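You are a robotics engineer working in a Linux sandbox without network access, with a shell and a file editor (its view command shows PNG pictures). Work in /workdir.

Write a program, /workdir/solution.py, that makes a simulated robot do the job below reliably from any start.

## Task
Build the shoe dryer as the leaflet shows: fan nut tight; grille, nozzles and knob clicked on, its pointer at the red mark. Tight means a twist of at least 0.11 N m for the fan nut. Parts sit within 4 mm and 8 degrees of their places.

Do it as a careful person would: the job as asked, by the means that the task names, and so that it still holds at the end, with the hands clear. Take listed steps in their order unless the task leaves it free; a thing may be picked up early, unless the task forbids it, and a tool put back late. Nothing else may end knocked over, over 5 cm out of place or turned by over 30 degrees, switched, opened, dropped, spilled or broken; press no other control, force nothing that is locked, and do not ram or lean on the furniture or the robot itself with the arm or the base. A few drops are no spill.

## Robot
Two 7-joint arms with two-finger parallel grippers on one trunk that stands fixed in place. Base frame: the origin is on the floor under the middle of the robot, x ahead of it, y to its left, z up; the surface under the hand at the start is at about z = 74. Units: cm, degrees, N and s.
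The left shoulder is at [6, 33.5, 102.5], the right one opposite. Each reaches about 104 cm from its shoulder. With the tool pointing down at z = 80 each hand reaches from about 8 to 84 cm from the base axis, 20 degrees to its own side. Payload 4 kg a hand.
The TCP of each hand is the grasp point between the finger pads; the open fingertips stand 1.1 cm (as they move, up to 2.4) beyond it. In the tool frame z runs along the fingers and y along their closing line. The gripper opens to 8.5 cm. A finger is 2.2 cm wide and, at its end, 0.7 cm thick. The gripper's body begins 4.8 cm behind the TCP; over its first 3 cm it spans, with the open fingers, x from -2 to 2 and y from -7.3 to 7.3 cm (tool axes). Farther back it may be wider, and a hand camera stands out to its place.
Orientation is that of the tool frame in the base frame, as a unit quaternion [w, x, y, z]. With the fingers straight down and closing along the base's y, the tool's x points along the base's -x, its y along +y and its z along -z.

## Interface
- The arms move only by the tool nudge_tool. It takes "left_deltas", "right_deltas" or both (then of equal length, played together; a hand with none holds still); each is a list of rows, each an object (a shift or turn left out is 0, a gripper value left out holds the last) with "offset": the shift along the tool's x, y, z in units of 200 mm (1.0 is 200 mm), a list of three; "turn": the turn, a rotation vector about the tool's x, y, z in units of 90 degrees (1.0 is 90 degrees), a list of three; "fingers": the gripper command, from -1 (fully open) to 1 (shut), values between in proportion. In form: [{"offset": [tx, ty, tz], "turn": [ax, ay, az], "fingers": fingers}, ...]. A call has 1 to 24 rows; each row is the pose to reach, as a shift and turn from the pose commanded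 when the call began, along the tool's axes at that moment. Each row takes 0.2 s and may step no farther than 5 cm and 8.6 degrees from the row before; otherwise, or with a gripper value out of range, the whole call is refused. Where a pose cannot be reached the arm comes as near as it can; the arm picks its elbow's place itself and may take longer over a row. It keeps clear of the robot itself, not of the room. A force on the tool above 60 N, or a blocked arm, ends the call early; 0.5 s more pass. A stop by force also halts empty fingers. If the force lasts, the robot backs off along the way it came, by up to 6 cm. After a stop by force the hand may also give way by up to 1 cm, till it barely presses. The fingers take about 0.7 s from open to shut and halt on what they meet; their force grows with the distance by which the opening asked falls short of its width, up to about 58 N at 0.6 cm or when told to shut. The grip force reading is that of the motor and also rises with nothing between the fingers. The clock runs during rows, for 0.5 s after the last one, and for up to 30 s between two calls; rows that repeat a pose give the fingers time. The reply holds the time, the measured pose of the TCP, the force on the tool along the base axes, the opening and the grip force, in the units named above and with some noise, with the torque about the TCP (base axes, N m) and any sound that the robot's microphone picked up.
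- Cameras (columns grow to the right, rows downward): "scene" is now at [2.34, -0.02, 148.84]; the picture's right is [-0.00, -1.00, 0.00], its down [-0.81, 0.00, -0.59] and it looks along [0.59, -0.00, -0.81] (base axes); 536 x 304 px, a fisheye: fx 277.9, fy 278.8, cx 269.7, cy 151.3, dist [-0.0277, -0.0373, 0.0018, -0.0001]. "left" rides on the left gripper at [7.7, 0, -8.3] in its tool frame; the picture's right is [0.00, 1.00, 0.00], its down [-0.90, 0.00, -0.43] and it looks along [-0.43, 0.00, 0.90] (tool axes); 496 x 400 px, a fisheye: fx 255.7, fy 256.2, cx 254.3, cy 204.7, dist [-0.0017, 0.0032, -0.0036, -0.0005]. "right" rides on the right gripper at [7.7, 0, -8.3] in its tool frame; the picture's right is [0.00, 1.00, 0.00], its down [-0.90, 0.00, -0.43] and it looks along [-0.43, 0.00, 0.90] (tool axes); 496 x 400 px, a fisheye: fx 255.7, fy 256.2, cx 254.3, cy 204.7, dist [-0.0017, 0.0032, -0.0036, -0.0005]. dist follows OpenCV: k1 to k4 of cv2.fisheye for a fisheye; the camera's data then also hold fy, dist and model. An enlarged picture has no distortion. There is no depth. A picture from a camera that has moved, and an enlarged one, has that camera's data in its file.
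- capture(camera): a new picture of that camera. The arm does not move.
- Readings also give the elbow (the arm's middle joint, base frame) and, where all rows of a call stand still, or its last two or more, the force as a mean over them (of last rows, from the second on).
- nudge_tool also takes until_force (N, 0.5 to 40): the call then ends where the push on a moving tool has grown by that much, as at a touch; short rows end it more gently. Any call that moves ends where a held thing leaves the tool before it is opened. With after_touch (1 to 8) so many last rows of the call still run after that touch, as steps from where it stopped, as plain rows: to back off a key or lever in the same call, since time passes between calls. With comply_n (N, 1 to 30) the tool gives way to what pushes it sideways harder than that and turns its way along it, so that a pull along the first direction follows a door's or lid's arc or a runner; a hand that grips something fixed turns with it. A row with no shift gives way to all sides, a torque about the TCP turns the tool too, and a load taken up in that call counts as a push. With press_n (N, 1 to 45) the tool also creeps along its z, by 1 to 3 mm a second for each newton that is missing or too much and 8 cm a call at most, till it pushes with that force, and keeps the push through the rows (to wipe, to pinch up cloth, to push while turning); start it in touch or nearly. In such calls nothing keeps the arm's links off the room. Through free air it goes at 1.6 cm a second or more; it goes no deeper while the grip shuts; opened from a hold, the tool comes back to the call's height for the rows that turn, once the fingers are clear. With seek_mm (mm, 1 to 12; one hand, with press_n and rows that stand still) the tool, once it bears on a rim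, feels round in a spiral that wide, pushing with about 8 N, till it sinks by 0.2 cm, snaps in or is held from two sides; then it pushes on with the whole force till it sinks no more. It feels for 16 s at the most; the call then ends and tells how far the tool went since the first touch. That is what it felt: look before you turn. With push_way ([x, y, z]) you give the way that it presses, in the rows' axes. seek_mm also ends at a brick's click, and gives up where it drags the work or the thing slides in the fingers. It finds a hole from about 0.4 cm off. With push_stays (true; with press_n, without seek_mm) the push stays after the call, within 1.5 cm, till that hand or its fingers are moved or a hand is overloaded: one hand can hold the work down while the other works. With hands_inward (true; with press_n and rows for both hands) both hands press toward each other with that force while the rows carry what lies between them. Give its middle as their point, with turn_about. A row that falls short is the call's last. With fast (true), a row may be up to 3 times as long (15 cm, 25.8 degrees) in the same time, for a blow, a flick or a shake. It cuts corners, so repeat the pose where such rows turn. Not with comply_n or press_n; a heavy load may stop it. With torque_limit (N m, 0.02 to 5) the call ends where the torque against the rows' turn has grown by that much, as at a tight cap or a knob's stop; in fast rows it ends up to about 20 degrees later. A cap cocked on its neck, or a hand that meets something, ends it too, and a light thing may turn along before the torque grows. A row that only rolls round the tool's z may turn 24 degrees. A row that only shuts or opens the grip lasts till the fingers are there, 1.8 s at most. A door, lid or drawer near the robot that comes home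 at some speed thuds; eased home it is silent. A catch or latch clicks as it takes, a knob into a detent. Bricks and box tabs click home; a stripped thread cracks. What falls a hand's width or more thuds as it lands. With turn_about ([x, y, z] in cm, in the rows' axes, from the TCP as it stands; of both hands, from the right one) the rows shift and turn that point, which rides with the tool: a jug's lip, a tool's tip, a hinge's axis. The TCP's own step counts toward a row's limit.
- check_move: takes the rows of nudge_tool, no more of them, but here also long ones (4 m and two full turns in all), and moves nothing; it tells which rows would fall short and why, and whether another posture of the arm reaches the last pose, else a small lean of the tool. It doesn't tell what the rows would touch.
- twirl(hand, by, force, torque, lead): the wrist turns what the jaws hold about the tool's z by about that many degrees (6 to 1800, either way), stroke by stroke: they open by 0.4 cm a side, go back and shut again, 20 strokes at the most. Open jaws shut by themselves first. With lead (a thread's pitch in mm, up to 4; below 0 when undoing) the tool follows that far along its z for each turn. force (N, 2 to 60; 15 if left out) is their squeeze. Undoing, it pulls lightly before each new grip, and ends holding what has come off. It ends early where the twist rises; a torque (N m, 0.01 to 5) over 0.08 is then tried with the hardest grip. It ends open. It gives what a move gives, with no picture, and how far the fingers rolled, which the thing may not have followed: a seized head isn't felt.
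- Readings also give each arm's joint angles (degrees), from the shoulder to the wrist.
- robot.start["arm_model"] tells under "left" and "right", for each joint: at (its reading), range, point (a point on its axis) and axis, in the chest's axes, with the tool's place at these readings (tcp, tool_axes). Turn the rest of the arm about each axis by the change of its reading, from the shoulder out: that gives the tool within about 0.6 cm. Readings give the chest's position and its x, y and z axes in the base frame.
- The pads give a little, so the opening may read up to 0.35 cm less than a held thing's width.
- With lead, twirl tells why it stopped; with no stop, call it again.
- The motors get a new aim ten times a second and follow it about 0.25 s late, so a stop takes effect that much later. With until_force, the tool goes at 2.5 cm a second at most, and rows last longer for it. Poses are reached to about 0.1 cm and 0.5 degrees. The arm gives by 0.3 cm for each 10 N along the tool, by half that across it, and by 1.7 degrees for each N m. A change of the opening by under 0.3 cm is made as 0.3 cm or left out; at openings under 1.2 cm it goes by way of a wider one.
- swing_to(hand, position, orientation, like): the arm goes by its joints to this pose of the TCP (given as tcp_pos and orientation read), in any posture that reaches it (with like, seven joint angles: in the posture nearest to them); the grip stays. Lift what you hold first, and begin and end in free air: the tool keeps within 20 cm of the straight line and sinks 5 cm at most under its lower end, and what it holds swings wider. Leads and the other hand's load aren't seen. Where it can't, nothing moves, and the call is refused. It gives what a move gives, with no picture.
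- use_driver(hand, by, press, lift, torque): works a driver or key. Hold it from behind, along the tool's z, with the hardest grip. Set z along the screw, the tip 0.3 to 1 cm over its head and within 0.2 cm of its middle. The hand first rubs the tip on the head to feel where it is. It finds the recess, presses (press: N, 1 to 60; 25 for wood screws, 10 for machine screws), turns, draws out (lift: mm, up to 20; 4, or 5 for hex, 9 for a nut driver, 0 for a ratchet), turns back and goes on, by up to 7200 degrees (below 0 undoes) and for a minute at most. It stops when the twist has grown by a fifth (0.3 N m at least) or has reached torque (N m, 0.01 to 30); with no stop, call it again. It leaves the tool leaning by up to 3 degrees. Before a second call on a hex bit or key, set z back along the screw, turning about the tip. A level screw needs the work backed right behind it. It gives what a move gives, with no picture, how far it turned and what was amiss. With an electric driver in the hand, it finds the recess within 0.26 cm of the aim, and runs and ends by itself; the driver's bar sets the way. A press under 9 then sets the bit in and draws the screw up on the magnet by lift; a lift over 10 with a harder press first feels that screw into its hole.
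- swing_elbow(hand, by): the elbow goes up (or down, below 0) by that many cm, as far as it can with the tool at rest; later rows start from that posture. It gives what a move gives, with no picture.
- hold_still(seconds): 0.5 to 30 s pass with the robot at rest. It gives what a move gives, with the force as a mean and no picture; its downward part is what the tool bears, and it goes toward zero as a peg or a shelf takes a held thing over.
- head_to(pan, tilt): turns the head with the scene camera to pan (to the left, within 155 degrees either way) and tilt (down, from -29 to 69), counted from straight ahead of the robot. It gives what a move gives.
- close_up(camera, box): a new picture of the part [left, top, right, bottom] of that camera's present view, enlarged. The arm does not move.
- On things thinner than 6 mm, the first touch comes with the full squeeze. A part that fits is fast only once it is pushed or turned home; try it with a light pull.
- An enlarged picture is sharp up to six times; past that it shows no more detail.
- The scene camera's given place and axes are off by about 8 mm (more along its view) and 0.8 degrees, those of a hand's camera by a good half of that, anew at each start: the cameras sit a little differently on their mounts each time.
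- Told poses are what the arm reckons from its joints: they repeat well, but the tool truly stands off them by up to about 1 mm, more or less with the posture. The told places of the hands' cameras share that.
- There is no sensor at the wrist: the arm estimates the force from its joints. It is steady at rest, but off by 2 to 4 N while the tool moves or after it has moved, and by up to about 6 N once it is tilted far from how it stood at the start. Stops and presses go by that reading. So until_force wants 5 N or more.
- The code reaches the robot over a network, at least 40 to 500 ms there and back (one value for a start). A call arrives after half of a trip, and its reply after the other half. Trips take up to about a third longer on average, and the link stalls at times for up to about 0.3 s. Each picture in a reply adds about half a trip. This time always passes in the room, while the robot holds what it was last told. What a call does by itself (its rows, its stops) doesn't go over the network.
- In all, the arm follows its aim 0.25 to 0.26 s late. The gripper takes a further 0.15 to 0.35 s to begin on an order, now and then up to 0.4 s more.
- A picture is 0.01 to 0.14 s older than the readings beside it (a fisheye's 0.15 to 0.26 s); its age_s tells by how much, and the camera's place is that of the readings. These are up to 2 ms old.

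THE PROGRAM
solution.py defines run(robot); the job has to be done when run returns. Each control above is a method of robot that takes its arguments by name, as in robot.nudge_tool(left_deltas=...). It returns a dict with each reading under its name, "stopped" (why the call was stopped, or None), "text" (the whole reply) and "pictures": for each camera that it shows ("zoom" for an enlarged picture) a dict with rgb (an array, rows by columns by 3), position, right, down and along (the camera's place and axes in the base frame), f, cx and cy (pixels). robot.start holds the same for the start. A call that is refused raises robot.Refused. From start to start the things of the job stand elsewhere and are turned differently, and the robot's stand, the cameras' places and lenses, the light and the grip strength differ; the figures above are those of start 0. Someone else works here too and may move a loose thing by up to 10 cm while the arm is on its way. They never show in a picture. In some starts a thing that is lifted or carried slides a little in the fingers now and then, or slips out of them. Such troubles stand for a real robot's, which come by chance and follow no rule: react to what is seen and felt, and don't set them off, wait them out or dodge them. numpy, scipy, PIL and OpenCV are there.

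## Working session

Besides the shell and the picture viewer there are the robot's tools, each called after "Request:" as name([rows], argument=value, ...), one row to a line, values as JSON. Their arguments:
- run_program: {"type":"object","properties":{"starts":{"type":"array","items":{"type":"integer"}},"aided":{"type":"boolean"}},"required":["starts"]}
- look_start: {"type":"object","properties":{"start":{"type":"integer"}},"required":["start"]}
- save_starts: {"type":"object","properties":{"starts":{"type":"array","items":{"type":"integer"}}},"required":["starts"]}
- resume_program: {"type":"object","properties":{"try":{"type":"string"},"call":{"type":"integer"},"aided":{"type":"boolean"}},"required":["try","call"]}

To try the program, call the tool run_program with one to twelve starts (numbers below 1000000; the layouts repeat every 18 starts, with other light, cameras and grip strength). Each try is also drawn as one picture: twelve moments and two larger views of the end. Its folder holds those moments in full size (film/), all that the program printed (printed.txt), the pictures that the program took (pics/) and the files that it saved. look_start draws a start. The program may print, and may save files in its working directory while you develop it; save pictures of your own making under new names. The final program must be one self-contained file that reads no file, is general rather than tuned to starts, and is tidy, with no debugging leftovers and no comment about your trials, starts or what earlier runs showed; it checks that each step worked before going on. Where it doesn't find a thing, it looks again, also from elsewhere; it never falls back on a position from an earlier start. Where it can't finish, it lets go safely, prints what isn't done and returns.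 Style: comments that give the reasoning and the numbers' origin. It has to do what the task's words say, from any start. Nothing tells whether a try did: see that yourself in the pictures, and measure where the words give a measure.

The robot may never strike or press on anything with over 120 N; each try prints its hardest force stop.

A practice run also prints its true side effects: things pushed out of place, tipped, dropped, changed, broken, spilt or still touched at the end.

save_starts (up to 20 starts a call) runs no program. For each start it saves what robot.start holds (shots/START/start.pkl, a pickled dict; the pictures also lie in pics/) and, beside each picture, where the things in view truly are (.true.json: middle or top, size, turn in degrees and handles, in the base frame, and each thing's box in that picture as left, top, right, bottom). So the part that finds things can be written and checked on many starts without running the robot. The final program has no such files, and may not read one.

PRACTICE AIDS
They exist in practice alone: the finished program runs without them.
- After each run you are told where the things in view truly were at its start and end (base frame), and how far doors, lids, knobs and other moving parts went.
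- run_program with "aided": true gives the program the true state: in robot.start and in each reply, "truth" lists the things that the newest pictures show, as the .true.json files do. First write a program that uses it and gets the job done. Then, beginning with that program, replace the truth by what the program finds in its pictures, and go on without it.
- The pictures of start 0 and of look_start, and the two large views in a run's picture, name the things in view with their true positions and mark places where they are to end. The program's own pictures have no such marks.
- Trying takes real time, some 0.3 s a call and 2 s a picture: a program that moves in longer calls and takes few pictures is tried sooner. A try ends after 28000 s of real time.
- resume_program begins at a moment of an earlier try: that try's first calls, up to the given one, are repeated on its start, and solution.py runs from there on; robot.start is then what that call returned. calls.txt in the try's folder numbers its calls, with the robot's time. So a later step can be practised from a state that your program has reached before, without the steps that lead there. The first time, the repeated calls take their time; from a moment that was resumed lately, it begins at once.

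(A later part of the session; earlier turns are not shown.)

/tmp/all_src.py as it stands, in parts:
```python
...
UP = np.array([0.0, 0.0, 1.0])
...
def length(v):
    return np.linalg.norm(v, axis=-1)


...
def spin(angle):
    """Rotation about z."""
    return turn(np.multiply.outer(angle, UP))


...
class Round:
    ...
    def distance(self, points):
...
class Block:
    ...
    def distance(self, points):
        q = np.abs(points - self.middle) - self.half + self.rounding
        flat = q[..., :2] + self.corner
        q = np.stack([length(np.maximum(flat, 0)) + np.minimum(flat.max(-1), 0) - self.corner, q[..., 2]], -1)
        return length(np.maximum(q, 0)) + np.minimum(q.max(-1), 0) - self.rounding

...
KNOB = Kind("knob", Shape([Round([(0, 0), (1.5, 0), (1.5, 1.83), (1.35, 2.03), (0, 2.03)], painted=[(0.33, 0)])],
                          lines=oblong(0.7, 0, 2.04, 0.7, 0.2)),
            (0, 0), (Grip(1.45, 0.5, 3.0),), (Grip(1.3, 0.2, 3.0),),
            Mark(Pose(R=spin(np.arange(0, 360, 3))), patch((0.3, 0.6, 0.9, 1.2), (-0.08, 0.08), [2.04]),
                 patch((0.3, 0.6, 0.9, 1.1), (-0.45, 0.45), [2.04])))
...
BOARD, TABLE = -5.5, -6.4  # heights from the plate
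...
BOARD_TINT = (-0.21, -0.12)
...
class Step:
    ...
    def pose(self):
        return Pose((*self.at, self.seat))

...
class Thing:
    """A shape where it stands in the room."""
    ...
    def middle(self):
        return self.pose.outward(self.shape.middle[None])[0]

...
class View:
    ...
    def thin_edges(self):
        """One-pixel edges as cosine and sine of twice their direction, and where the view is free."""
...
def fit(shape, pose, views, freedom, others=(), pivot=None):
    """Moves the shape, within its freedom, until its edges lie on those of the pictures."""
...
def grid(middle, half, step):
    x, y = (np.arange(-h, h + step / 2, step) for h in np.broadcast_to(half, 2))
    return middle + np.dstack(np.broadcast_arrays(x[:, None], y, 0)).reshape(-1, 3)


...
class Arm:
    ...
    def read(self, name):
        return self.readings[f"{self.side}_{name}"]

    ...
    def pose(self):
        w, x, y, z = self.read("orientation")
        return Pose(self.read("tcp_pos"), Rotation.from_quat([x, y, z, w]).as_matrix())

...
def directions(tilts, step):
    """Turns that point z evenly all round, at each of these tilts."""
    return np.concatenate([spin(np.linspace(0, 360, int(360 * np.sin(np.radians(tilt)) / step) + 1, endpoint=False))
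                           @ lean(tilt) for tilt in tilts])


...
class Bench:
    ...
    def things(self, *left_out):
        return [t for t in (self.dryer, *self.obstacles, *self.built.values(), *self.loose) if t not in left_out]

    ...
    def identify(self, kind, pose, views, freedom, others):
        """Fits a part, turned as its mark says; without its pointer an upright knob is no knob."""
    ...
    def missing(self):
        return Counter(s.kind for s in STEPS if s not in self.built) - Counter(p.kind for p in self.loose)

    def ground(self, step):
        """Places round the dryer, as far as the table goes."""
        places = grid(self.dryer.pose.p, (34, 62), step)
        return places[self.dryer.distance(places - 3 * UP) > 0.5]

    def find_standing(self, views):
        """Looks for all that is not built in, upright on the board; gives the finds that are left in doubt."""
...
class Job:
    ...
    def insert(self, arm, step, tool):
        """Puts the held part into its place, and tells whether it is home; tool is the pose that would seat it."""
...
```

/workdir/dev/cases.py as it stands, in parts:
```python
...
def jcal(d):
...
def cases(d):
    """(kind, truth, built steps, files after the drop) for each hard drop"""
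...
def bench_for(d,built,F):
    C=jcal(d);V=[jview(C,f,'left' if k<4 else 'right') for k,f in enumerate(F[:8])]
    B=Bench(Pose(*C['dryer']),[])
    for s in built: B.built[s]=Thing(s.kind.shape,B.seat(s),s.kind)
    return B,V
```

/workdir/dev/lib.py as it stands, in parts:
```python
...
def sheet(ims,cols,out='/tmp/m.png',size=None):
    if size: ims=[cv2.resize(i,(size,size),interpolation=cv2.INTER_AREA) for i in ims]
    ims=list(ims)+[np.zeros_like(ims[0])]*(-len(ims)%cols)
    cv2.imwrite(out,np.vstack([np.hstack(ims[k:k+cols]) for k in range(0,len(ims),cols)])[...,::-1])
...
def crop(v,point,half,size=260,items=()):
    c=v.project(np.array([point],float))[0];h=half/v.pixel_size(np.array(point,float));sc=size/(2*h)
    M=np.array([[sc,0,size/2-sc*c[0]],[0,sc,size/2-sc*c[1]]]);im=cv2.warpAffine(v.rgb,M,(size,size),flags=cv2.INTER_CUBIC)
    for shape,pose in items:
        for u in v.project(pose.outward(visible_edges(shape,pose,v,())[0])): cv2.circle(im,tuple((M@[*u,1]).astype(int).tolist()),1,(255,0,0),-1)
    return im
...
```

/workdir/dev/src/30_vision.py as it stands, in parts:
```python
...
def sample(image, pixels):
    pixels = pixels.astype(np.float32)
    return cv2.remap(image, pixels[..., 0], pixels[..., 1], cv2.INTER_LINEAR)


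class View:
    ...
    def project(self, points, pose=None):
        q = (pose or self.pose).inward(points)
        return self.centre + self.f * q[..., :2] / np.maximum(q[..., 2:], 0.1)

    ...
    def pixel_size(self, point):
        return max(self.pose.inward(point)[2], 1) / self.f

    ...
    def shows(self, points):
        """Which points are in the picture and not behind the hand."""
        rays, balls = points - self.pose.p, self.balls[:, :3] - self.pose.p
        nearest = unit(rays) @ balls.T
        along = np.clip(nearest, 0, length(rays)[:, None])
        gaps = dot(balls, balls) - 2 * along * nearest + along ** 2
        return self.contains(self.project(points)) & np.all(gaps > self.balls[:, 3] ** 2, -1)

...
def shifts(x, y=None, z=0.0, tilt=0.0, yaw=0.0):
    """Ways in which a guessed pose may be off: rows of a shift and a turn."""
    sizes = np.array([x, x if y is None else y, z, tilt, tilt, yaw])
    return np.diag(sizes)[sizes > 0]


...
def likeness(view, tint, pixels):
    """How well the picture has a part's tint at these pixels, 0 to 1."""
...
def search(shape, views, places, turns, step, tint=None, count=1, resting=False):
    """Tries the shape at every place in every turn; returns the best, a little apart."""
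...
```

```bash
cd /workdir && cat dev/hooks.py dev/drops.py dev/cases.py dev/lib.py; cat /tmp/a7.py; ls runs | tail -30; nproc; free -m
```

```text
# ======== development hooks (never in the final file)
import pickle,sys,traceback,time as _time
_CAP=2200
_log=open('log.txt','w');_S={'truth':[],'clock':0,'rec':[],'n':0,'npic':0}
_NM={'fan wheel':'fan wheel','fan nut':'fan nut','filter':'dust filter','grille':'fan grille','knob':'timer knob','cartridge':'scent cartridge','strainer':'lint strainer','short pipe':'short air pipe','long pipe':'long air pipe','blue nozzle':'blue shoe nozzle','orange nozzle':'orange shoe nozzle'}
def L(*a): print(f"[{_S['n']} {_S['clock']:.0f}s]",*a,file=_log,flush=True)
def _r(v,k=2): return np.round(v,k).tolist()
def _true(kind,pose):
    m=pose.outward(kind.shape.middle[None])[0]
    c=[t for t in _S['truth'] if t['name']==_NM[kind.name]]
    if not c: return ''
    t=min(c,key=lambda t:length(m-t['centre']))
    return f"err{_r(m-t['centre'])} truetilt {t['tilt']}"+(f" dyaw {wrap(heading(pose.R[:,0])-t['yaw']-90):.0f}" if kind.mark else '')
class _Rec:
    def __init__(s,robot): s.r=robot;s.start=robot.start;s.Refused=robot.Refused
    def __getattr__(s,name):
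        def f(**k):
            try: rep=getattr(s.r,name)(**k)
            except s.r.Refused as e:
                _S['rec'].append((name,k,str(e)));L('REFUSED',name,e);raise
            _S['n']+=1;_S['clock']=rep.get('clock',_S['clock'])
            if _S['clock']>_CAP: raise RuntimeError('time cap')
            if rep.get('truth'): _S['truth']=rep['truth']
            q=dict(rep);q['pictures']={c:{x:y for x,y in p.items() if x!='rgb'} for c,p in (rep.get('pictures') or {}).items()}
            _S['rec'].append((name,k,q))
            extra=[l for l in rep['text'].split('\n') if l.startswith(('heard','stopped','seek','felt','fingers rolled','press'))]
            if rep['stopped'] or extra:
                side=k.get('hand') or ('left' if 'left_deltas' in k else 'right')
                L('   ',name,{x:y for x,y in k.items() if 'deltas' not in x and x!='push_way'},'z',rep[side+'_tcp_pos'][2],'F',rep[side+'_contact_force'],' / '.join(x[:110] for x in extra) or rep['stopped'])
            return rep
        return f
_KS={s.kind.shape:s.kind for s in STEPS}
_fit=fit
def fit(shape,pose,views,freedom,others=(),pivot=None):
    f=_fit(shape,pose,views,freedom,others,pivot);who=sys._getframe(1).f_code.co_name
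    if who in('pick','see_load','aim','refined') or who=='identify' and len(views)<5:
        k=_KS.get(shape)
        L('  fit',who,k.name if k else 'dryer',f'score {f.score:.2f} shown {f.shown:.2f} n {f.count} moved',_r(f.pose.p-pose.p),_r(turn_vector(f.pose.R@pose.R.T),1),_true(k,f.pose) if k else _r(f.pose.p))
    return f
def _wrap(cls,name,before=None,after=None):
    g=getattr(cls,name)
    def f(*a,**k):
        if before: before(*a,**k)
        try: r=g(*a,**k)
        except Trouble as e:
            if name in('advance','begin','survey','try_place','set_down'): L('TROUBLE',type(e).__name__,e,[x.name for x in traceback.extract_tb(e.__traceback__) if x.name!='f'])
            raise
        if after: after(r,*a,**k)
        return r
    setattr(cls,name,f)
_wrap(Job,'survey');_wrap(Job,'begin')
_wrap(Job,'advance',lambda j,s:L('== step',STEPS.index(s),s.kind.name))
_wrap(Job,'pick',lambda j,p:L(' plan',p.arm.side,f'tilt {180-p.grasp.tilt:.0f} merit {p.merit:.1f} from',_r(p.part.pose.p,1),f'ptilt {p.part.pose.tilt:.0f} to',_r(p.goal.p,1)),lambda r,j,p:L('  gripped',p.arm.width))
_wrap(Job,'insert',None,lambda r,j,a,s,t:L(f'  inserted gap {a.pose.p[2]-t.p[2]:.2f} xy',_r((a.pose.p-t.p)[:2]),'home',r))
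_wrap(Arm,'lean_on',None,lambda r,a,fo,fl:L(f'  leaned gap {a.pose.p[2]-fl-.6:.2f} click',r,'lastF',_S['rec'][-2][2][a.side+'_contact_force']))
_wrap(Job,'inspect',None,lambda r,j,p,s:L('  inspect',f'proud {r.middle[2]-j.bench.level(s.seat)-r.shape.middle[2]:.2f}' if r else None))
_wrap(Job,'press',None,lambda r,j,a,s,hard:L(f'  pressed proud {r:.2f}'))
_wrap(Arm,'swing',lambda a,g:L(' swing',a.side,a.read('joint angles')))
_wrap(Job,'try_place',lambda j,s:L(' try_place'))
_wrap(Job,'set_down',lambda j,p,g:L(' set_down at',_r(g.p,1),f'tilt {g.tilt:.0f}'))
_wrap(Job,'examine',lambda j,p:L(' examine',p.kind.name,_r(p.middle,1),f'tilt {p.pose.tilt:.0f}'),lambda r,j,p:L(' examined',_r(Thing(p.shape,r.pose).middle,1),f'score {r.score:.2f} tilt {r.pose.tilt:.0f}',_true(p.kind,r.pose)))
_wrap(Job,'follow_up',None,lambda r,j,v,d:_sv(j.bench))
_sv=(lambda b:L('survey: missing',[k.name for k in b.missing()],'dryer',_r(b.dryer.pose.p),_r(heading(b.dryer.pose.R[:,0])),'odd',[(p.kind.name,_r(p.middle,1),round(float(p.pose.tilt)),_true(p.kind,p.pose)) for p in b.loose if p.pose.tilt>1 or abs(p.pose.p[2]-b.level(BOARD))>.4]))
_run=run
def run(robot):
    t=_time.time()
    try: _run(_Rec(robot))
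    except Exception:
        L(traceback.format_exc());print(traceback.format_exc()[-400:])
    L('end real',round(_time.time()-t))
    st=dict(robot.start);st['pictures']={c:{x:y for x,y in p.items() if x!='rgb'} for c,p in st['pictures'].items()}
    pickle.dump((st,_S['rec']),open('rec.pkl','wb'))

# ======== development only: lets parts fall on purpose, to practise the recovery
import os,zlib
_CAP=2500
_D={'left':0,'armed':False}
_nudge=Arm.nudge
def _nudge2(self,rows,**o):
    if _D['armed'] and self.load and len(rows)>7 and not o:
        _D['armed']=False;k=int(_D['rng'].integers(2,max(3,int(.8*len(rows))-2)));kind=self.load.kind
        rows=[dict(r,**({'fingers':1-min(self.width+2,8.5)/4.25} if i>=k else {})) for i,r in enumerate(rows[:k+3])]
        _nudge(self,rows);self.load=None;_D['fell']=kind
        raise Trouble('injected drop')
    return _nudge(self,rows,**o)
Arm.nudge=_nudge2
_install=Job.install
def _install2(self,plan,step):
    _D['armed']=_D['left']>0
    try: return _install(self,plan,step)
    finally: _D['armed']=False
Job.install=_install2
def _where(job,kind):
    b=job.bench;job.robot.capture(camera='scene')
    c=[t for t in _S['truth'] if t['name']==_NM[kind.name] and not any(p.kind is kind and length(p.middle-t['centre'])<1 for p in b.things())]
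    return c[0] if len(c)==1 else None
def _work(self):
    rng=_D['rng']=np.random.default_rng(zlib.crc32(self.robot.start['pictures']['scene']['rgb'].tobytes()))
    if not any(self.attempt(self.begin) for _ in range(3)): return
    name,todo=_MENU[int(rng.integers(len(_MENU)))];L('MENU',name);bad=set()
    for k,drops in todo:
        step=STEPS[k]
        if step.at in bad: continue
        _D['left']=drops;known=_D.get('known',True);tries=0
        while tries<6 and step not in self.bench.built:
            tries+=1;_D['fell']=None
            known=known or self.attempt(self.survey,step)
            if known and step not in self.bench.built: known=self.attempt(self.advance,step)
            if _D['fell']:
                tries=0;_D['left']-=1;t=_where(self,step.kind)
                easy=t and t['tilt']<2 and abs(t['foot_top_z'][0]-74.9)<.15
                L('DROP',step.kind.name,t and (t['centre'],t['tilt'],t['foot_top_z']),'easy' if easy else 'HARD')
                if easy:
                    R=spin(t['yaw']+90);self.bench.loose.append(Thing(step.kind.shape,Pose(np.array(t['centre'])-step.kind.shape.middle,R).at_height(self.bench.level(BOARD)),step.kind));known=True
                else: _D['left']=0
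        _D['known']=known
        L('RESULT',k,step.kind.name,'ok' if step in self.bench.built else 'FAILED')
        if step not in self.bench.built:
            bad.add(step.at);_D['known']=False
Job.work=_work
_MENU=[('all small',[(0,2),(1,3),(2,2),(3,2),(4,3),(5,2),(6,3),(7,3),(8,3),(9,3)]),
       ('knob on',[(4,4),(5,2),(6,3),(7,3),(8,3),(9,3),(10,1),(11,1),(12,1),(13,1)]),
       ('pipes on',[(6,0),(7,0),(8,0),(9,0),(10,2),(12,2),(14,3),(16,1),(11,2),(13,2),(15,3),(17,1)])]
import sys,re;sys.path.insert(0,'/workdir/dev')
from lib import *
KINDS={s.kind.name:s.kind for s in STEPS}
_a=Arm(None,'left',dict(load('/workdir/shots/0/start.pkl')));CAM=_a.camera
def jpic(f):
    p=json.load(open(f[:-3]+'json'));p['file']=f;p['rgb']=cv2.imread(f)[...,::-1].copy()
    t=camera_pose(p)@CAM.inverse();p['tool']=(t.p,t.R);p['width']=0;return p
def files(d): return sorted(glob.glob(d+'/pics/*_zoom.png')+glob.glob(d+'/pics/*_scene.png'),key=lambda f:int(os.path.basename(f).split('_')[0]))[1:]
def jcal(d):
    f=d+'/jcal.pkl'
    if not os.path.exists(f):
        F=files(d)[2:20];out={}
        b=Pose(eval(re.search(r'dryer (\[.*?\])',[l for l in open(d+'/log.txt') if 'survey:' in l][0])[1]))
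        for s,G in(('left',F[:9]),('right',F[9:])):
            V=[mkview(jpic(g)) for g in G]
            m,pose,miss=calibrate(V[4:]+V[:4],b);pl=pose.outward(patch((-2,0,2),(-11,-9,9,11),[0]))
            w=np.median(np.concatenate([sample(v.tint,v.project(pl)[None])[0][v.shows(pl)] for v in V[4:]]),axis=0)
            out[s]=(np.array(m.p),np.array(m.R),w);out['dryer']=(np.array(pose.p),np.array(pose.R))
        pickle.dump(out,open(f,'wb'))
    return load(f)
def jview(C,f,side): c=C[side];return mkview(jpic(f),Pose(c[0],c[1]),c[2])
def cases(d):
    """(kind, truth, built steps, files after the drop) for each hard drop"""
    F=files(d);at=[k for k,f in enumerate(F) if 'scene' in f];built=[];k=0
    for l in open(d+'/log.txt'):
        m=re.search(r'RESULT (\d+) .* ok',l)
        if m: built.append(STEPS[int(m[1])])
        m=re.search(r'DROP (.*?) (\(.*\)|None) (\w+)',l)
        if m:
            if m[3]=='HARD': yield KINDS[m[1]],eval(m[2]),list(built),F[at[k]+1:]
            k+=1
def bench_for(d,built,F):
    C=jcal(d);V=[jview(C,f,'left' if k<4 else 'right') for k,f in enumerate(F[:8])]
    B=Bench(Pose(*C['dryer']),[])
    for s in built: B.built[s]=Thing(s.kind.shape,B.seat(s),s.kind)
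    return B,V
import glob,pickle,json,time,os
_src=''.join(open(f).read() for f in sorted(glob.glob('/workdir/dev/src/*.py')))
open('/tmp/all_src.py','w').write(_src)
import sys;sys.path.insert(0,'/tmp')
import importlib,all_src
globals().update({k:v for k,v in vars(all_src).items() if not k.startswith('__')})
def load(f): return pickle.load(open(f,'rb'))
def mkview(pic,mount=Pose(),white=(0,0)):
    if 'tool' in pic: tool=Pose(*pic['tool']);w=pic['width']
    elif 'tcp' in pic: tool=Pose(pic['tcp'],pic['R']);w=8.5
    else: tool=None
    if tool is None: balls=np.zeros((0,4))
    else:
        b=hand_balls(w)[:-4];balls=np.c_[tool.outward(b[:,:3]),b[:,3]]
    v=View(pic,mount,white,balls);v.rgb=pic['rgb'];return v
def draw(view,items,scale=1,crop=None):
    im=cv2.resize(view.rgb,None,fx=scale,fy=scale,interpolation=cv2.INTER_CUBIC)
    for shape,pose,*col in items:
        pts,_,_=visible_edges(shape,pose,view,())
        for u in view.project(pose.outward(pts)):
            u=(u+0.5)*scale-0.5
            cv2.circle(im,(int(u[0]*16),int(u[1]*16)),12,col[0] if col else (255,0,0),-1,cv2.LINE_AA,4)
    return im
def sheet(ims,cols,out='/tmp/m.png',size=None):
    if size: ims=[cv2.resize(i,(size,size),interpolation=cv2.INTER_AREA) for i in ims]
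    ims=list(ims)+[np.zeros_like(ims[0])]*(-len(ims)%cols)
    cv2.imwrite(out,np.vstack([np.hstack(ims[k:k+cols]) for k in range(0,len(ims),cols)])[...,::-1])
TN={'fan wheel':'fan','fan nut':'nut','dust filter':'filter','fan grille':'grille','timer knob':'knob','scent cartridge':'cart','lint strainer':'strainer','short air pipe':'short','long air pipe':'long','blue shoe nozzle':'blue','orange shoe nozzle':'orange'}
def survey_data(s):
    C=load('/workdir/dev/cal.pkl');d=load(f'/workdir/runs/013_start{s}/data.pkl');V=[]
    for side in('left','right'):
        c=C[s,side];b=Pose(*c[2:]);m=Pose(*c[:2]);w=[]
        for k in range(5):
            v=mkview(d[f'{side}_cal{k}'],m);P=b.outward(np.array([[x,y,0] for x in(-2,0,2) for y in(-11,-9,9,11)]));P=P[v.shows(P)]
            w+=list(sample(v.tint,v.project(P)[None])[0])
        w=np.median(w,0);V+=[mkview(d[f'{side}_sur{k}'],m,w) for k in range(4)]
    T={}
    for k,p in d.items():
        if isinstance(p,dict) and p.get('truth'):
            for t in p['truth']: T[t['name'],tuple(t['centre'])]=t
    return d,V,b,list(T.values())
def run_pics(d):
    """call number -> picture dict (with rgb, tool pose, width, truth) of a run folder"""
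    st,rec=load(d+'/rec.pkl');files=sorted(glob.glob(d+'/pics/*_zoom.png'),key=lambda f:int(os.path.basename(f).split('_')[0]))
    out={};n=0;k=0;R=dict(st)
    for name,kw,r in rec:
        if isinstance(r,str): continue
        n+=1;R.update(r)
        if name=='close_up':
            p=dict(r['pictures']['zoom']);p['file']=files[k];k+=1;s=kw['camera'];p['side']=s;p['truth']=r.get('truth')
            if s!='scene':
                w,x,y,z=R[s+'_orientation'];p['tool']=(np.array(R[s+'_tcp_pos']),Rotation.from_quat([x,y,z,w]).as_matrix());p['width']=R[s+'_grip_width']
            out[n]=p
    return out
def rgb(p):
    p['rgb']=cv2.imread(p['file'])[...,::-1].copy();return p
def run_cal(d):
    """mount and white of each hand camera in a run, and the dryer's pose"""
    f=d+'/cal.pkl'
    if not os.path.exists(f):
        P=run_pics(d);out={}
        import re
        b=Pose(eval(re.search(r'dryer (\[.*?\])',[l for l in open(d+'/log.txt') if 'survey:' in l][0])[1]))
        for s in('left','right'):
            V=[mkview(rgb(p)) for p in [p for p in P.values() if p['side']==s][:9]]
            m,pose,miss=calibrate(V[4:]+V[:4],b);pl=pose.outward(patch((-2,0,2),(-11,-9,9,11),[0]))
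            w=np.median(np.concatenate([sample(v.tint,v.project(pl)[None])[0][v.shows(pl)] for v in V[4:]]),axis=0)
            out[s]=(np.array(m.p),np.array(m.R),w);out['dryer']=(np.array(pose.p),np.array(pose.R))
        pickle.dump(out,open(f,'wb'))
    return load(f)
def run_view(P,C,n):
    p=P[n];c=C[p['side']];return mkview(rgb(dict(p)),Pose(c[0],c[1]),c[2])
def log_calls(d,pat):
    import re
    return [int(l[1:].split()[0]) for l in open(d+'/log.txt') if re.search(pat,l)]
def crop(v,point,half,size=260,items=()):
    c=v.project(np.array([point],float))[0];h=half/v.pixel_size(np.array(point,float));sc=size/(2*h)
    M=np.array([[sc,0,size/2-sc*c[0]],[0,sc,size/2-sc*c[1]]]);im=cv2.warpAffine(v.rgb,M,(size,size),flags=cv2.INTER_CUBIC)
    for shape,pose in items:
        for u in v.project(pose.outward(visible_edges(shape,pose,v,())[0])): cv2.circle(im,tuple((M@[*u,1]).astype(int).tolist()),1,(255,0,0),-1)
    return im
def views_of(d,a,b,point):
    P=run_pics(d);C=run_cal(d);V=[run_view(P,C,n) for n in P if a<=n<=b and P[n]['side']!='scene']
    return [v for v in V if v.shows(np.array([point],float))[0]]
import sys;sys.path.insert(0,'/workdir/dev')
from cases import *
for s in (11,16,2,3,7):
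    d=f'/workdir/runs/018_start{s}'
    for kind,t,built,F in cases(d):
        if kind is not KNOB: continue
        B,V=bench_for(d,built,F);B.find_standing(V);print(s,t,[k.name for k in B.missing()])
        p=np.array(t[0]);vs=[v for v in V if v.shows(p[None])[0]]
        print('  tints',[sample(v.tint,v.project(p[None]+[0,0,.5])[None])[0,0].round(2).tolist() for v in vs],'board',[sample(v.tint,v.project(p[None]+[-3,0,-1])[None])[0,0].round(2).tolist() for v in vs][:1])
        for lean_ in (False,True):
            f=[x for k,x in B.find_fallen(V,lean_) if k is kind]
            print('  ',[(Thing(kind.shape,x.pose).middle.round(0).astype(int).tolist(),round(float(x.score),2)) for x in f])
        top=search(kind.shape,V,grid(np.r_[p[:2],74.5],.7,.7),directions((0,86,180),25),.7,kind.tint,1,True)[0]
        top2=search(kind.shape,V,grid(np.r_[p[:2],74.5],.7,.7),directions((0,86,180),25),.7,None,1,True)[0]
        g=B.identify(kind,top.pose,V,shifts(.5,z=.5,tilt=12,yaw=12),B.things())
        print('   local rough',round(top.score,2),'no tint',round(top2.score,2),'fit',round(g.score,2),round(float(g.pose.tilt)))
015_start17
015_start4
015_start7
015_start9
016_start4
016_start7
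017_start0
017_start1
017_start11
017_start12
017_start13
017_start15
017_start17
017_start3
017_start5
017_start7
017_start8
017_start9
018_start0
018_start1
018_start10
018_start11
018_start14
018_start16
018_start2
018_start3
018_start4
018_start6
018_start7
018_start8
2
               total        used        free      shared  buff/cache   available
Mem:            3984         248        3816          13          86        3735
Swap:              0           0           0
```

```bash
cd /workdir && cat > /tmp/a8.py <<'EOF'
import sys;sys.path.insert(0,'/workdir/dev')
from cases import *
import cProfile,pstats
for s in (11,16,2,3,7):
    d=f'/workdir/runs/018_start{s}'
    t0=time.time()
    for kind,t,built,F in cases(d):
        print(s,kind.name,t,len(built),len(F),flush=True)
    print(os.path.exists(d+'/jcal.pkl'),time.time()-t0,flush=True)
EOF
timeout 100 python3 /tmp/a8.py; ps aux | grep python | head
```

```text
11 knob ([43.4, -30.5, 75.9], 180, [74.9, 76.9]) 0 265
11 cartridge ([61.3, -17.2, 82.9], 0, [80.4, 85.4]) 0 81
11 strainer ([59.7, -4.9, 77.4], 172, [76.4, 78.3]) 1 55
11 strainer None 2 21
True 0.004330635070800781
16 knob ([47.7, -46.9, 76.4], 84, [74.3, 78.4]) 0 307
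16 cartridge ([56.4, -32.4, 77.4], 90, [74.9, 79.9]) 0 156
16 strainer ([54.0, -2.4, 81.1], 180, [80.4, 81.9]) 1 108
16 strainer ([58.0, 10.9, 76.5], 90, [74.4, 78.6]) 2 87
16 strainer None 3 45
True 0.004062652587890625
2 knob ([36.5, -16.0, 76.4], 90, [74.3, 78.5]) 0 278
2 cartridge ([46.4, -5.5, 82.9], 0, [80.4, 85.4]) 0 115
2 strainer ([51.4, 3.3, 77.9], 149, [76.1, 79.6]) 1 97
2 strainer ([39.9, 38.9, 76.4], 43, [74.5, 78.3]) 2 73
True 0.0031805038452148438
3 fan wheel ([62.4, -3.4, 82.6], 14, [80.2, 85.1]) 0 294
3 fan nut ([58.3, -3.8, 81.0], 0, [80.4, 81.7]) 1 274
3 filter ([55.8, -8.2, 79.1], 66, [74.1, 84.2]) 2 251
3 knob ([50.7, -16.7, 76.4], 84, [74.3, 78.4]) 2 160
True 0.003996372222900391
7 fan wheel ([55.4, -19.8, 83.0], 21, [80.0, 86.0]) 0 277
7 fan nut ([51.8, -20.8, 81.0], 0, [80.4, 81.7]) 1 252
7 filter ([44.4, -28.3, 79.1], 65, [73.3, 84.9]) 2 228
7 knob ([39.1, -30.7, 76.4], 90, [74.6, 78.1]) 2 114
True 0.003412961959838867
agent    11821  0.0  0.0   4320  2648 ?        S    11:14   0:00 grep python
```

```bash
cd /workdir && cat > /tmp/a8.py <<'EOF'
import sys;sys.path.insert(0,'/workdir/dev')
from cases import *
import cProfile,pstats
ims=[]
for s in (11,16,2,3,7):
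    d=f'/workdir/runs/018_start{s}'
    for kind,t,built,F in cases(d):
        if kind is not KNOB: continue
        t0=time.time()
        B,V=bench_for(d,built,F);p=np.array(t[0]);vs=[v for v in V if v.shows(p[None])[0]]
        print(s,t,len(vs),'t',time.time()-t0,flush=True)
        for v in vs[:5]:
            P=v.project(np.array([p+[0,0,.3]]))[None]
            ring=v.project(p+[0,0,-1.3]+3.5*spin(np.arange(0,360,30))[:,0])[None]
            print('   tint',sample(v.tint,P)[0,0].round(2),'light',sample(v.light,P)[0,0].round(2),'board',np.median(sample(v.tint,ring)[0],0).round(2),np.median(sample(v.light,ring)).round(2),'pix',round(v.pixel_size(p),3),v.size)
        row=[crop(v,p,4,200) for v in vs[:5]];ims+=row+[np.zeros((200,200,3),np.uint8)]*(5-len(row))
sheet(ims,5)
EOF
timeout 200 python3 /tmp/a8.py
```

```text
11 ([43.4, -30.5, 75.9], 180, [74.9, 76.9]) 4 t 0.23412823677062988
   tint [-0.03  0.07] light 3.36 board [-0.22 -0.12] 4.51 pix 0.152 [496 496]
   tint [0.   0.02] light 4.23 board [-0.22 -0.12] 4.56 pix 0.154 [496 496]
   tint [0.   0.03] light 4.62 board [-0.21 -0.12] 4.52 pix 0.183 [496 496]
   tint [ 0.   -0.03] light 3.77 board [-0.   -0.11] 4.49 pix 0.182 [496 496]
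16 ([47.7, -46.9, 76.4], 84, [74.3, 78.4]) 4 t 0.21202826499938965
   tint [-0.03  0.06] light 4.07 board [-0.22 -0.12] 4.44 pix 0.138 [496 496]
   tint [-0.02  0.04] light 4.15 board [-0.22 -0.12] 4.35 pix 0.135 [496 496]
   tint [-0.01  0.04] light 3.95 board [-0.21 -0.11] 4.36 pix 0.164 [496 496]
   tint [-0.04  0.04] light 3.83 board [-0.21 -0.12] 4.33 pix 0.168 [496 496]
2 ([36.5, -16.0, 76.4], 90, [74.3, 78.5]) 4 t 0.19016814231872559
   tint [-0.01  0.04] light 3.95 board [ 0.   -0.01] 4.39 pix 0.153 [496 496]
   tint [-0.02  0.04] light 4.29 board [-0.22 -0.12] 4.55 pix 0.147 [496 496]
   tint [-0.01  0.04] light 4.62 board [-0.23 -0.12] 4.52 pix 0.144 [496 496]
   tint [-0.04  0.01] light 4.18 board [-0.21 -0.12] 4.53 pix 0.176 [496 496]
3 ([50.7, -16.7, 76.4], 84, [74.3, 78.4]) 4 t 0.19015908241271973
   tint [-0.03  0.04] light 4.12 board [-0.22 -0.12] 4.6 pix 0.144 [496 496]
   tint [-0.01  0.04] light 4.35 board [-0.22 -0.12] 4.57 pix 0.131 [496 496]
   tint [-0.01  0.03] light 4.1 board [-0.21 -0.12] 4.5 pix 0.163 [496 496]
   tint [-0.03  0.03] light 4.09 board [-0.22 -0.12] 4.62 pix 0.163 [496 496]
7 ([39.1, -30.7, 76.4], 90, [74.6, 78.1]) 4 t 0.1980609893798828
   tint [-0.03  0.03] light 4.03 board [-0.15 -0.1 ] 4.36 pix 0.111 [496 496]
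   tint [-0.03  0.04] light 4.37 board [-0.2  -0.12] 4.55 pix 0.15 [496 496]
   tint [0.01 0.04] light 4.66 board [-0.19 -0.12] 4.52 pix 0.162 [496 496]
   tint [-0.    0.01] light 4.48 board [-0.18 -0.12] 4.6 pix 0.188 [496 496]
```

View /tmp/m.png

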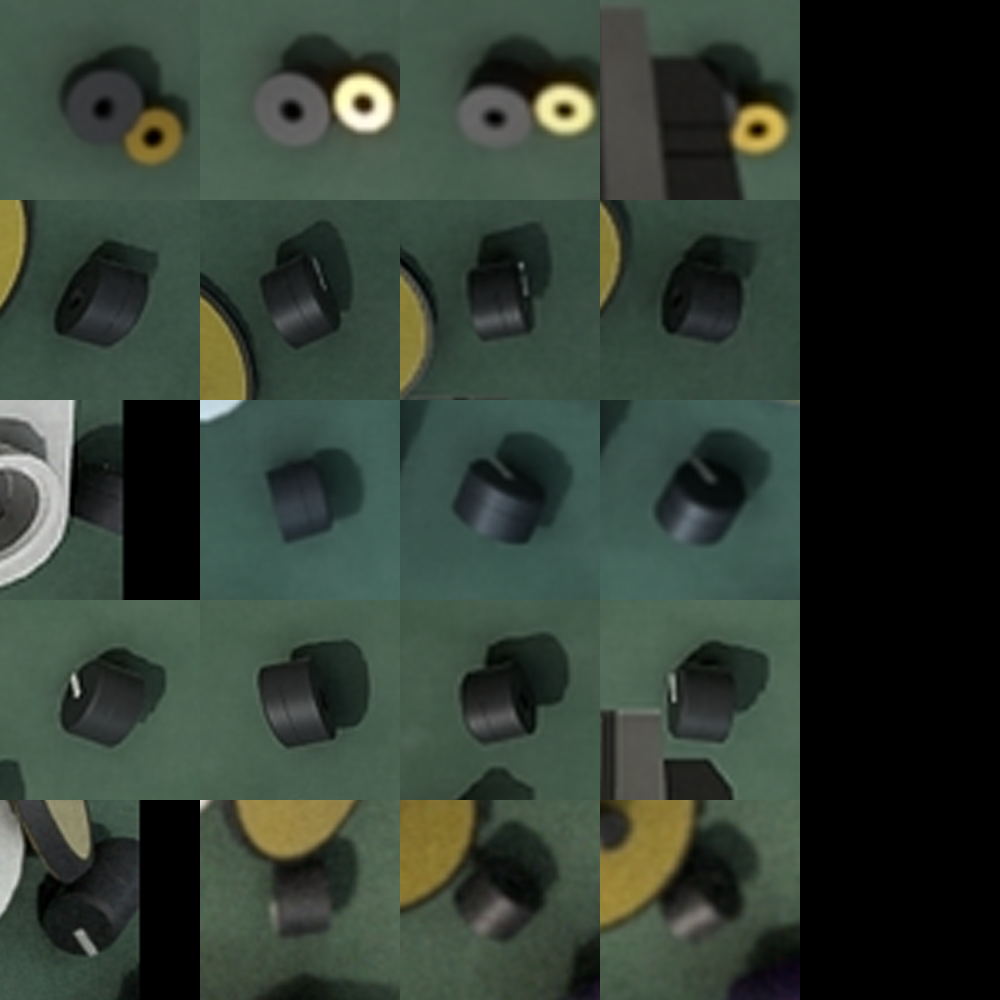

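```bash
cd /workdir && cat > /tmp/a9.py <<'EOF'
import sys;sys.path.insert(0,'/workdir/dev')
from cases import *
for s in map(int,sys.argv[1:]):
    d=f'/workdir/runs/018_start{s}'
    for kind,t,built,F in cases(d):
        if kind is not KNOB: continue
        t0=time.time()
        B,V=bench_for(d,built,F);B.find_standing(V);print(s,t,[k.name for k in B.missing()],round(time.time()-t0),flush=True)
        p=np.array(t[0]);known=B.things()
        places=B.ground(0.7)+(BOARD-0.4)*UP
        places=places[np.min([t.distance(places+UP) for t in known],axis=0)>0.3]
        R=search(kind.shape,V,places,directions((0,86,180),25),.7,kind.tint,10,True)
        for r in R:
            g=B.identify(kind,r.pose,V,shifts(.5,z=.5,tilt=12,yaw=12),known);m=Thing(kind.shape,g.pose).middle
            print('   ',m.round(1),'rough',round(r.score,2),'fit',round(g.score,2),round(float(g.pose.tilt)),'n',g.count,'TRUE' if length(m-p)<1.5 else '')
        print(round(time.time()-t0),flush=True)
EOF
export OMP_NUM_THREADS=1 OPENBLAS_NUM_THREADS=1; (timeout 500 python3 /tmp/a9.py 11 16 2 > /tmp/o1.txt &  timeout 500 python3 /tmp/a9.py 3 7 > /tmp/o2.txt; wait); cat /tmp/o1.txt /tmp/o2.txt
```

```text
11 ([43.4, -30.5, 75.9], 180, [74.9, 76.9]) ['knob', 'orange nozzle'] 25
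    [47.3 21.2 75.4] rough 0.65 fit 0.56 177 n 120 
    [47.4 28.3 75.3] rough 0.62 fit 0.52 177 n 118 
    [47.7 14.1 75.3] rough 0.59 fit 0.29 1 n 189 
    [47.7 35.1 75.1] rough 0.54 fit 0.47 178 n 106 
    [ 43.3 -30.4  75.9] rough 0.43 fit 0.27 4 n 152 TRUE
    [ 92.8 -38.9  75.9] rough 0.38 fit 0.32 86 n 99 
    [ 69.  -38.1  76. ] rough 0.33 fit 0.49 94 n 86 
    [ 70.5 -43.7  76. ] rough 0.33 fit 0.62 90 n 80 
    [ 80.3 -31.9  76.1] rough 0.33 fit 0.13 89 n 113 
    [ 65.4 -46.   75.9] rough 0.33 fit 0.62 91 n 79 
31
16 ([47.7, -46.9, 76.4], 84, [74.3, 78.4]) ['knob'] 24
    [42.3 23.2 75.6] rough 0.64 fit 0.5 177 n 124 
    [42.3 16.  75.6] rough 0.58 fit 0.51 175 n 100 
    [42.3  9.1 75.6] rough 0.54 fit 0.26 3 n 174 
    [37.9 31.  75.4] rough 0.53 fit 0.21 4 n 88 
    [ 71.  -26.5  76.1] rough 0.43 fit 0.39 84 n 141 
    [ 71. -25.  76.] rough 0.36 fit 0.42 83 n 140 
    [ 83.6 -51.9  76.3] rough 0.35 fit 0.54 87 n 84 
    [ 72.3 -55.1  76. ] rough 0.35 fit 0.19 82 n 110 
    [ 71.8 -50.2  76.1] rough 0.35 fit 0.15 88 n 111 
    [ 71.6 -46.7  76.1] rough 0.34 fit 0.23 83 n 96 
30
2 ([36.5, -16.0, 76.4], 90, [74.3, 78.5]) [] 22
    [37.9 23.9 75.5] rough 0.54 fit 0.34 5 n 161 
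    [37.8 31.  75.3] rough 0.53 fit 0.37 3 n 164 
    [37.6 37.8 75.3] rough 0.5 fit 0.54 177 n 115 
    [37.8 45.  75.3] rough 0.47 fit 0.33 5 n 153 
    [ 79.9 -40.3  76. ] rough 0.38 fit 0.63 84 n 47 
    [ 77.9 -40.2  76.1] rough 0.35 fit 0.55 82 n 61 
    [15.  35.9 76. ] rough 0.35 fit 0.59 91 n 40 
    [ 68.2 -42.3  76.1] rough 0.35 fit 0.17 85 n 107 
    [ 79.2 -52.   76. ] rough 0.35 fit 0.29 86 n 52 
    [ 67.5 -36.   76.1] rough 0.34 fit 0.15 86 n 106 
28Traceback (most recent call last):
  File "/tmp/a9.py", line 2, in <module>
    from cases import *
  File "/workdir/dev/cases.py", line 2, in <module>
    from lib import *
  File "/workdir/dev/lib.py", line 8, in <module>
    def mkview(pic,mount=Pose(),white=(0,0)):
                         ^^^^
NameError: name 'Pose' is not defined
```

```bash
cd /workdir && python3 - <<'EOF'
s=open('dev/lib.py').read()
s=s.replace("""open('/tmp/all_src.py','w').write(_src)
import sys;sys.path.insert(0,'/tmp')
import importlib,all_src""","""import sys
_d=f'/tmp/src_{os.getpid()}';os.makedirs(_d,exist_ok=True);open(_d+'/all_src.py','w').write(_src);sys.path.insert(0,_d)
import importlib,all_src""")
open('dev/lib.py','w').write(s)
EOF
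cat > /tmp/a10.py <<'EOF'
import sys;sys.path.insert(0,'/workdir/dev')
from cases import *
ims=[]
for s in (11,16,2,3,7):
    d=f'/workdir/runs/018_start{s}'
    for kind,t,built,F in cases(d):
        if kind is not KNOB: continue
        B,V=bench_for(d,built,F);p=np.array(t[0]);vs=[v for v in V if v.shows(p[None])[0]]
        r=search(kind.shape,V,grid(np.r_[p[:2],74.5],.7,.7),directions((0,86,180),25),.7,kind.tint,1,True)[0]
        r2=search(kind.shape,V,grid(np.r_[p[:2],74.9],.7,.35),directions((0,86,180),12),.7,kind.tint,1,True)[0]
        g=fit(kind.shape,r2.pose,V,shifts(.5,z=.5,tilt=12,yaw=12))
        print(s,t,round(r.score,2),round(r2.score,2),'fit',round(g.score,2),round(float(g.pose.tilt)),Thing(kind.shape,g.pose).middle.round(1),flush=True)
        row=[]
        for v in vs[:3]:
            row.append(crop(v,p,3,220,[(kind.shape,g.pose)]))
            e=length(v.thin_edges[...,:2]);v.rgb=np.uint8(np.dstack([e*255]*3));row.append(crop(v,p,3,220,[(kind.shape,g.pose)]))
        ims+=row
sheet(ims,6)
EOF
timeout 300 python3 /tmp/a10.py
```

```text
11 ([43.4, -30.5, 75.9], 180, [74.9, 76.9]) 0.4 0.47 fit 0.59 3 [ 43.3 -30.5  76. ]
16 ([47.7, -46.9, 76.4], 84, [74.3, 78.4]) 0.35 0.4 fit 0.39 169 [ 47.7 -47.1  75.7]
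2 ([36.5, -16.0, 76.4], 90, [74.3, 78.5]) 0.26 0.27 fit 0.38 173 [ 36.5 -16.   76.2]
3 ([50.7, -16.7, 76.4], 84, [74.3, 78.4]) 0.34 0.37 fit 0.39 171 [ 50.5 -16.8  76.1]
7 ([39.1, -30.7, 76.4], 90, [74.6, 78.1]) 0.2 0.26 fit 0.55 91 [ 39.2 -30.7  76.3]
```

View /tmp/m.png

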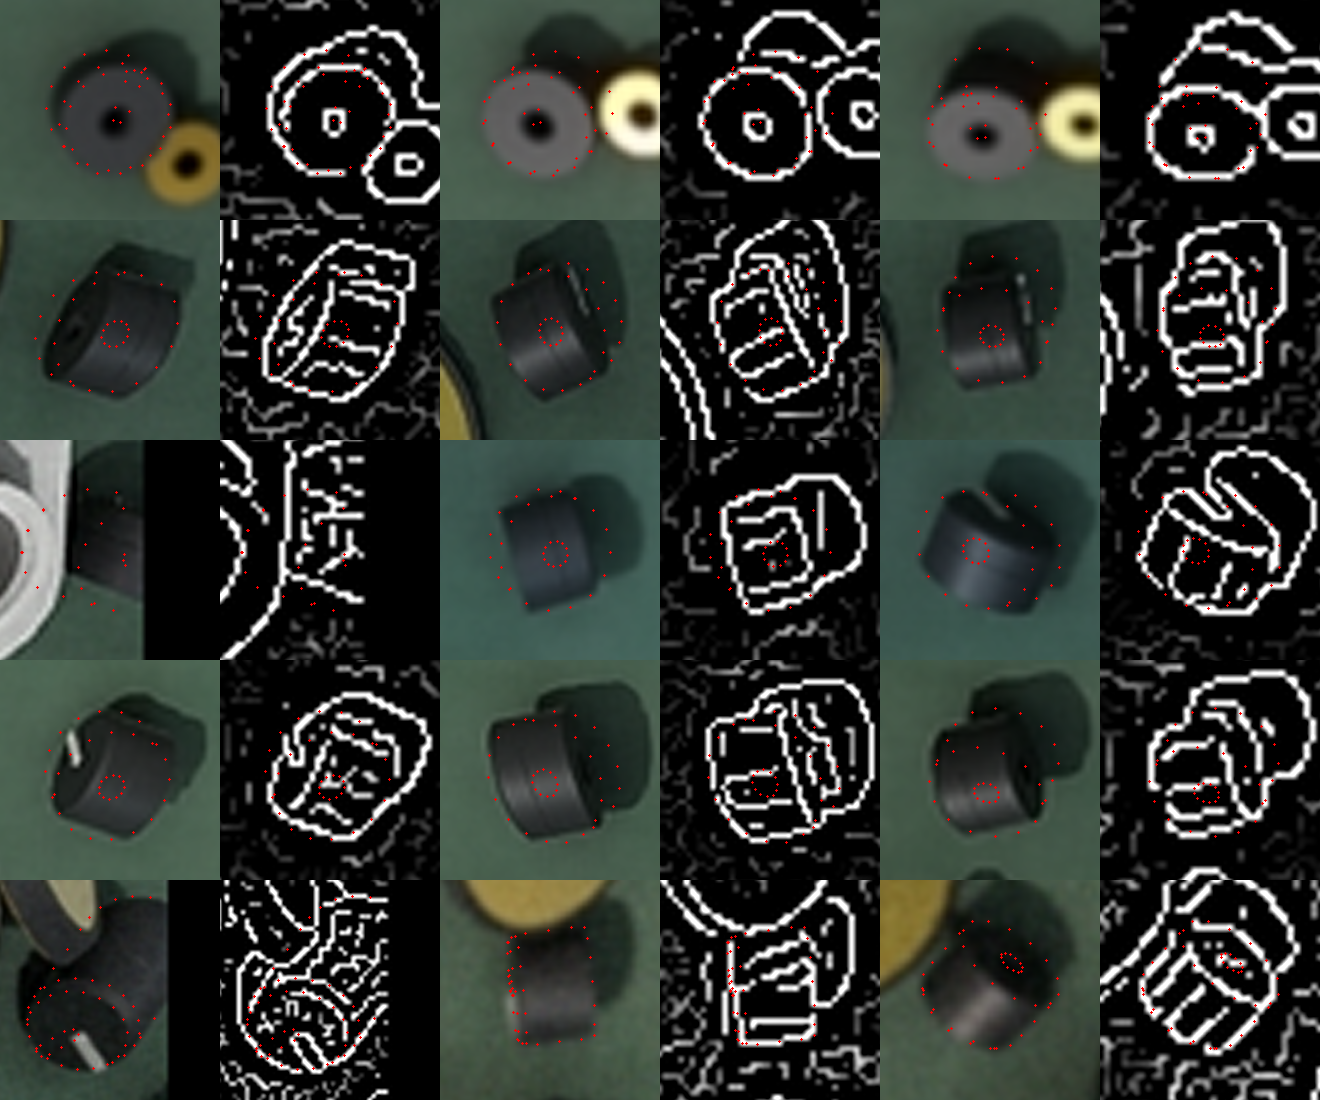

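```bash
cd /workdir && cat > /tmp/a11.py <<'EOF'
import sys;sys.path.insert(0,'/workdir/dev')
from cases import *
ims=[]
for s in (11,16,2,3,7):
    d=f'/workdir/runs/018_start{s}'
    for kind,t,built,F in cases(d):
        if kind is not KNOB: continue
        B,V=bench_for(d,built,F);p=np.array(t[0])
        places=grid(B.dryer.pose.p+(BOARD+.7)*UP,(30,60),.5)
        seen=np.array([v.shows(places) for v in V])
        green=np.array([likeness(v,BOARD_TINT,v.project(places)[None])[0] for v in V])*seen
        tinted=np.where(seen,[likeness(v,kind.tint,v.project(places)[None])[0] for v in V],1).min(0)*(seen.sum(0)>0)
        im=np.dstack([x.reshape(121,-1) for x in (tinted,green.max(0),seen.sum(0)/8)])
        im=cv2.resize(np.uint8(im*255),None,fx=2.5,fy=2.5,interpolation=cv2.INTER_NEAREST)
        q=(p-places[0])/.5*2.5;cv2.circle(im,(int(q[1]),int(q[0])),16,(255,255,255),1)
        ims.append(im)
        if s==16: ims.append(cv2.resize(np.hstack([V[5].rgb,V[6].rgb]),im.shape[1::-1]))
sheet(ims,2)
EOF
timeout 300 python3 /tmp/a11.py
```

```text
(no output)
```

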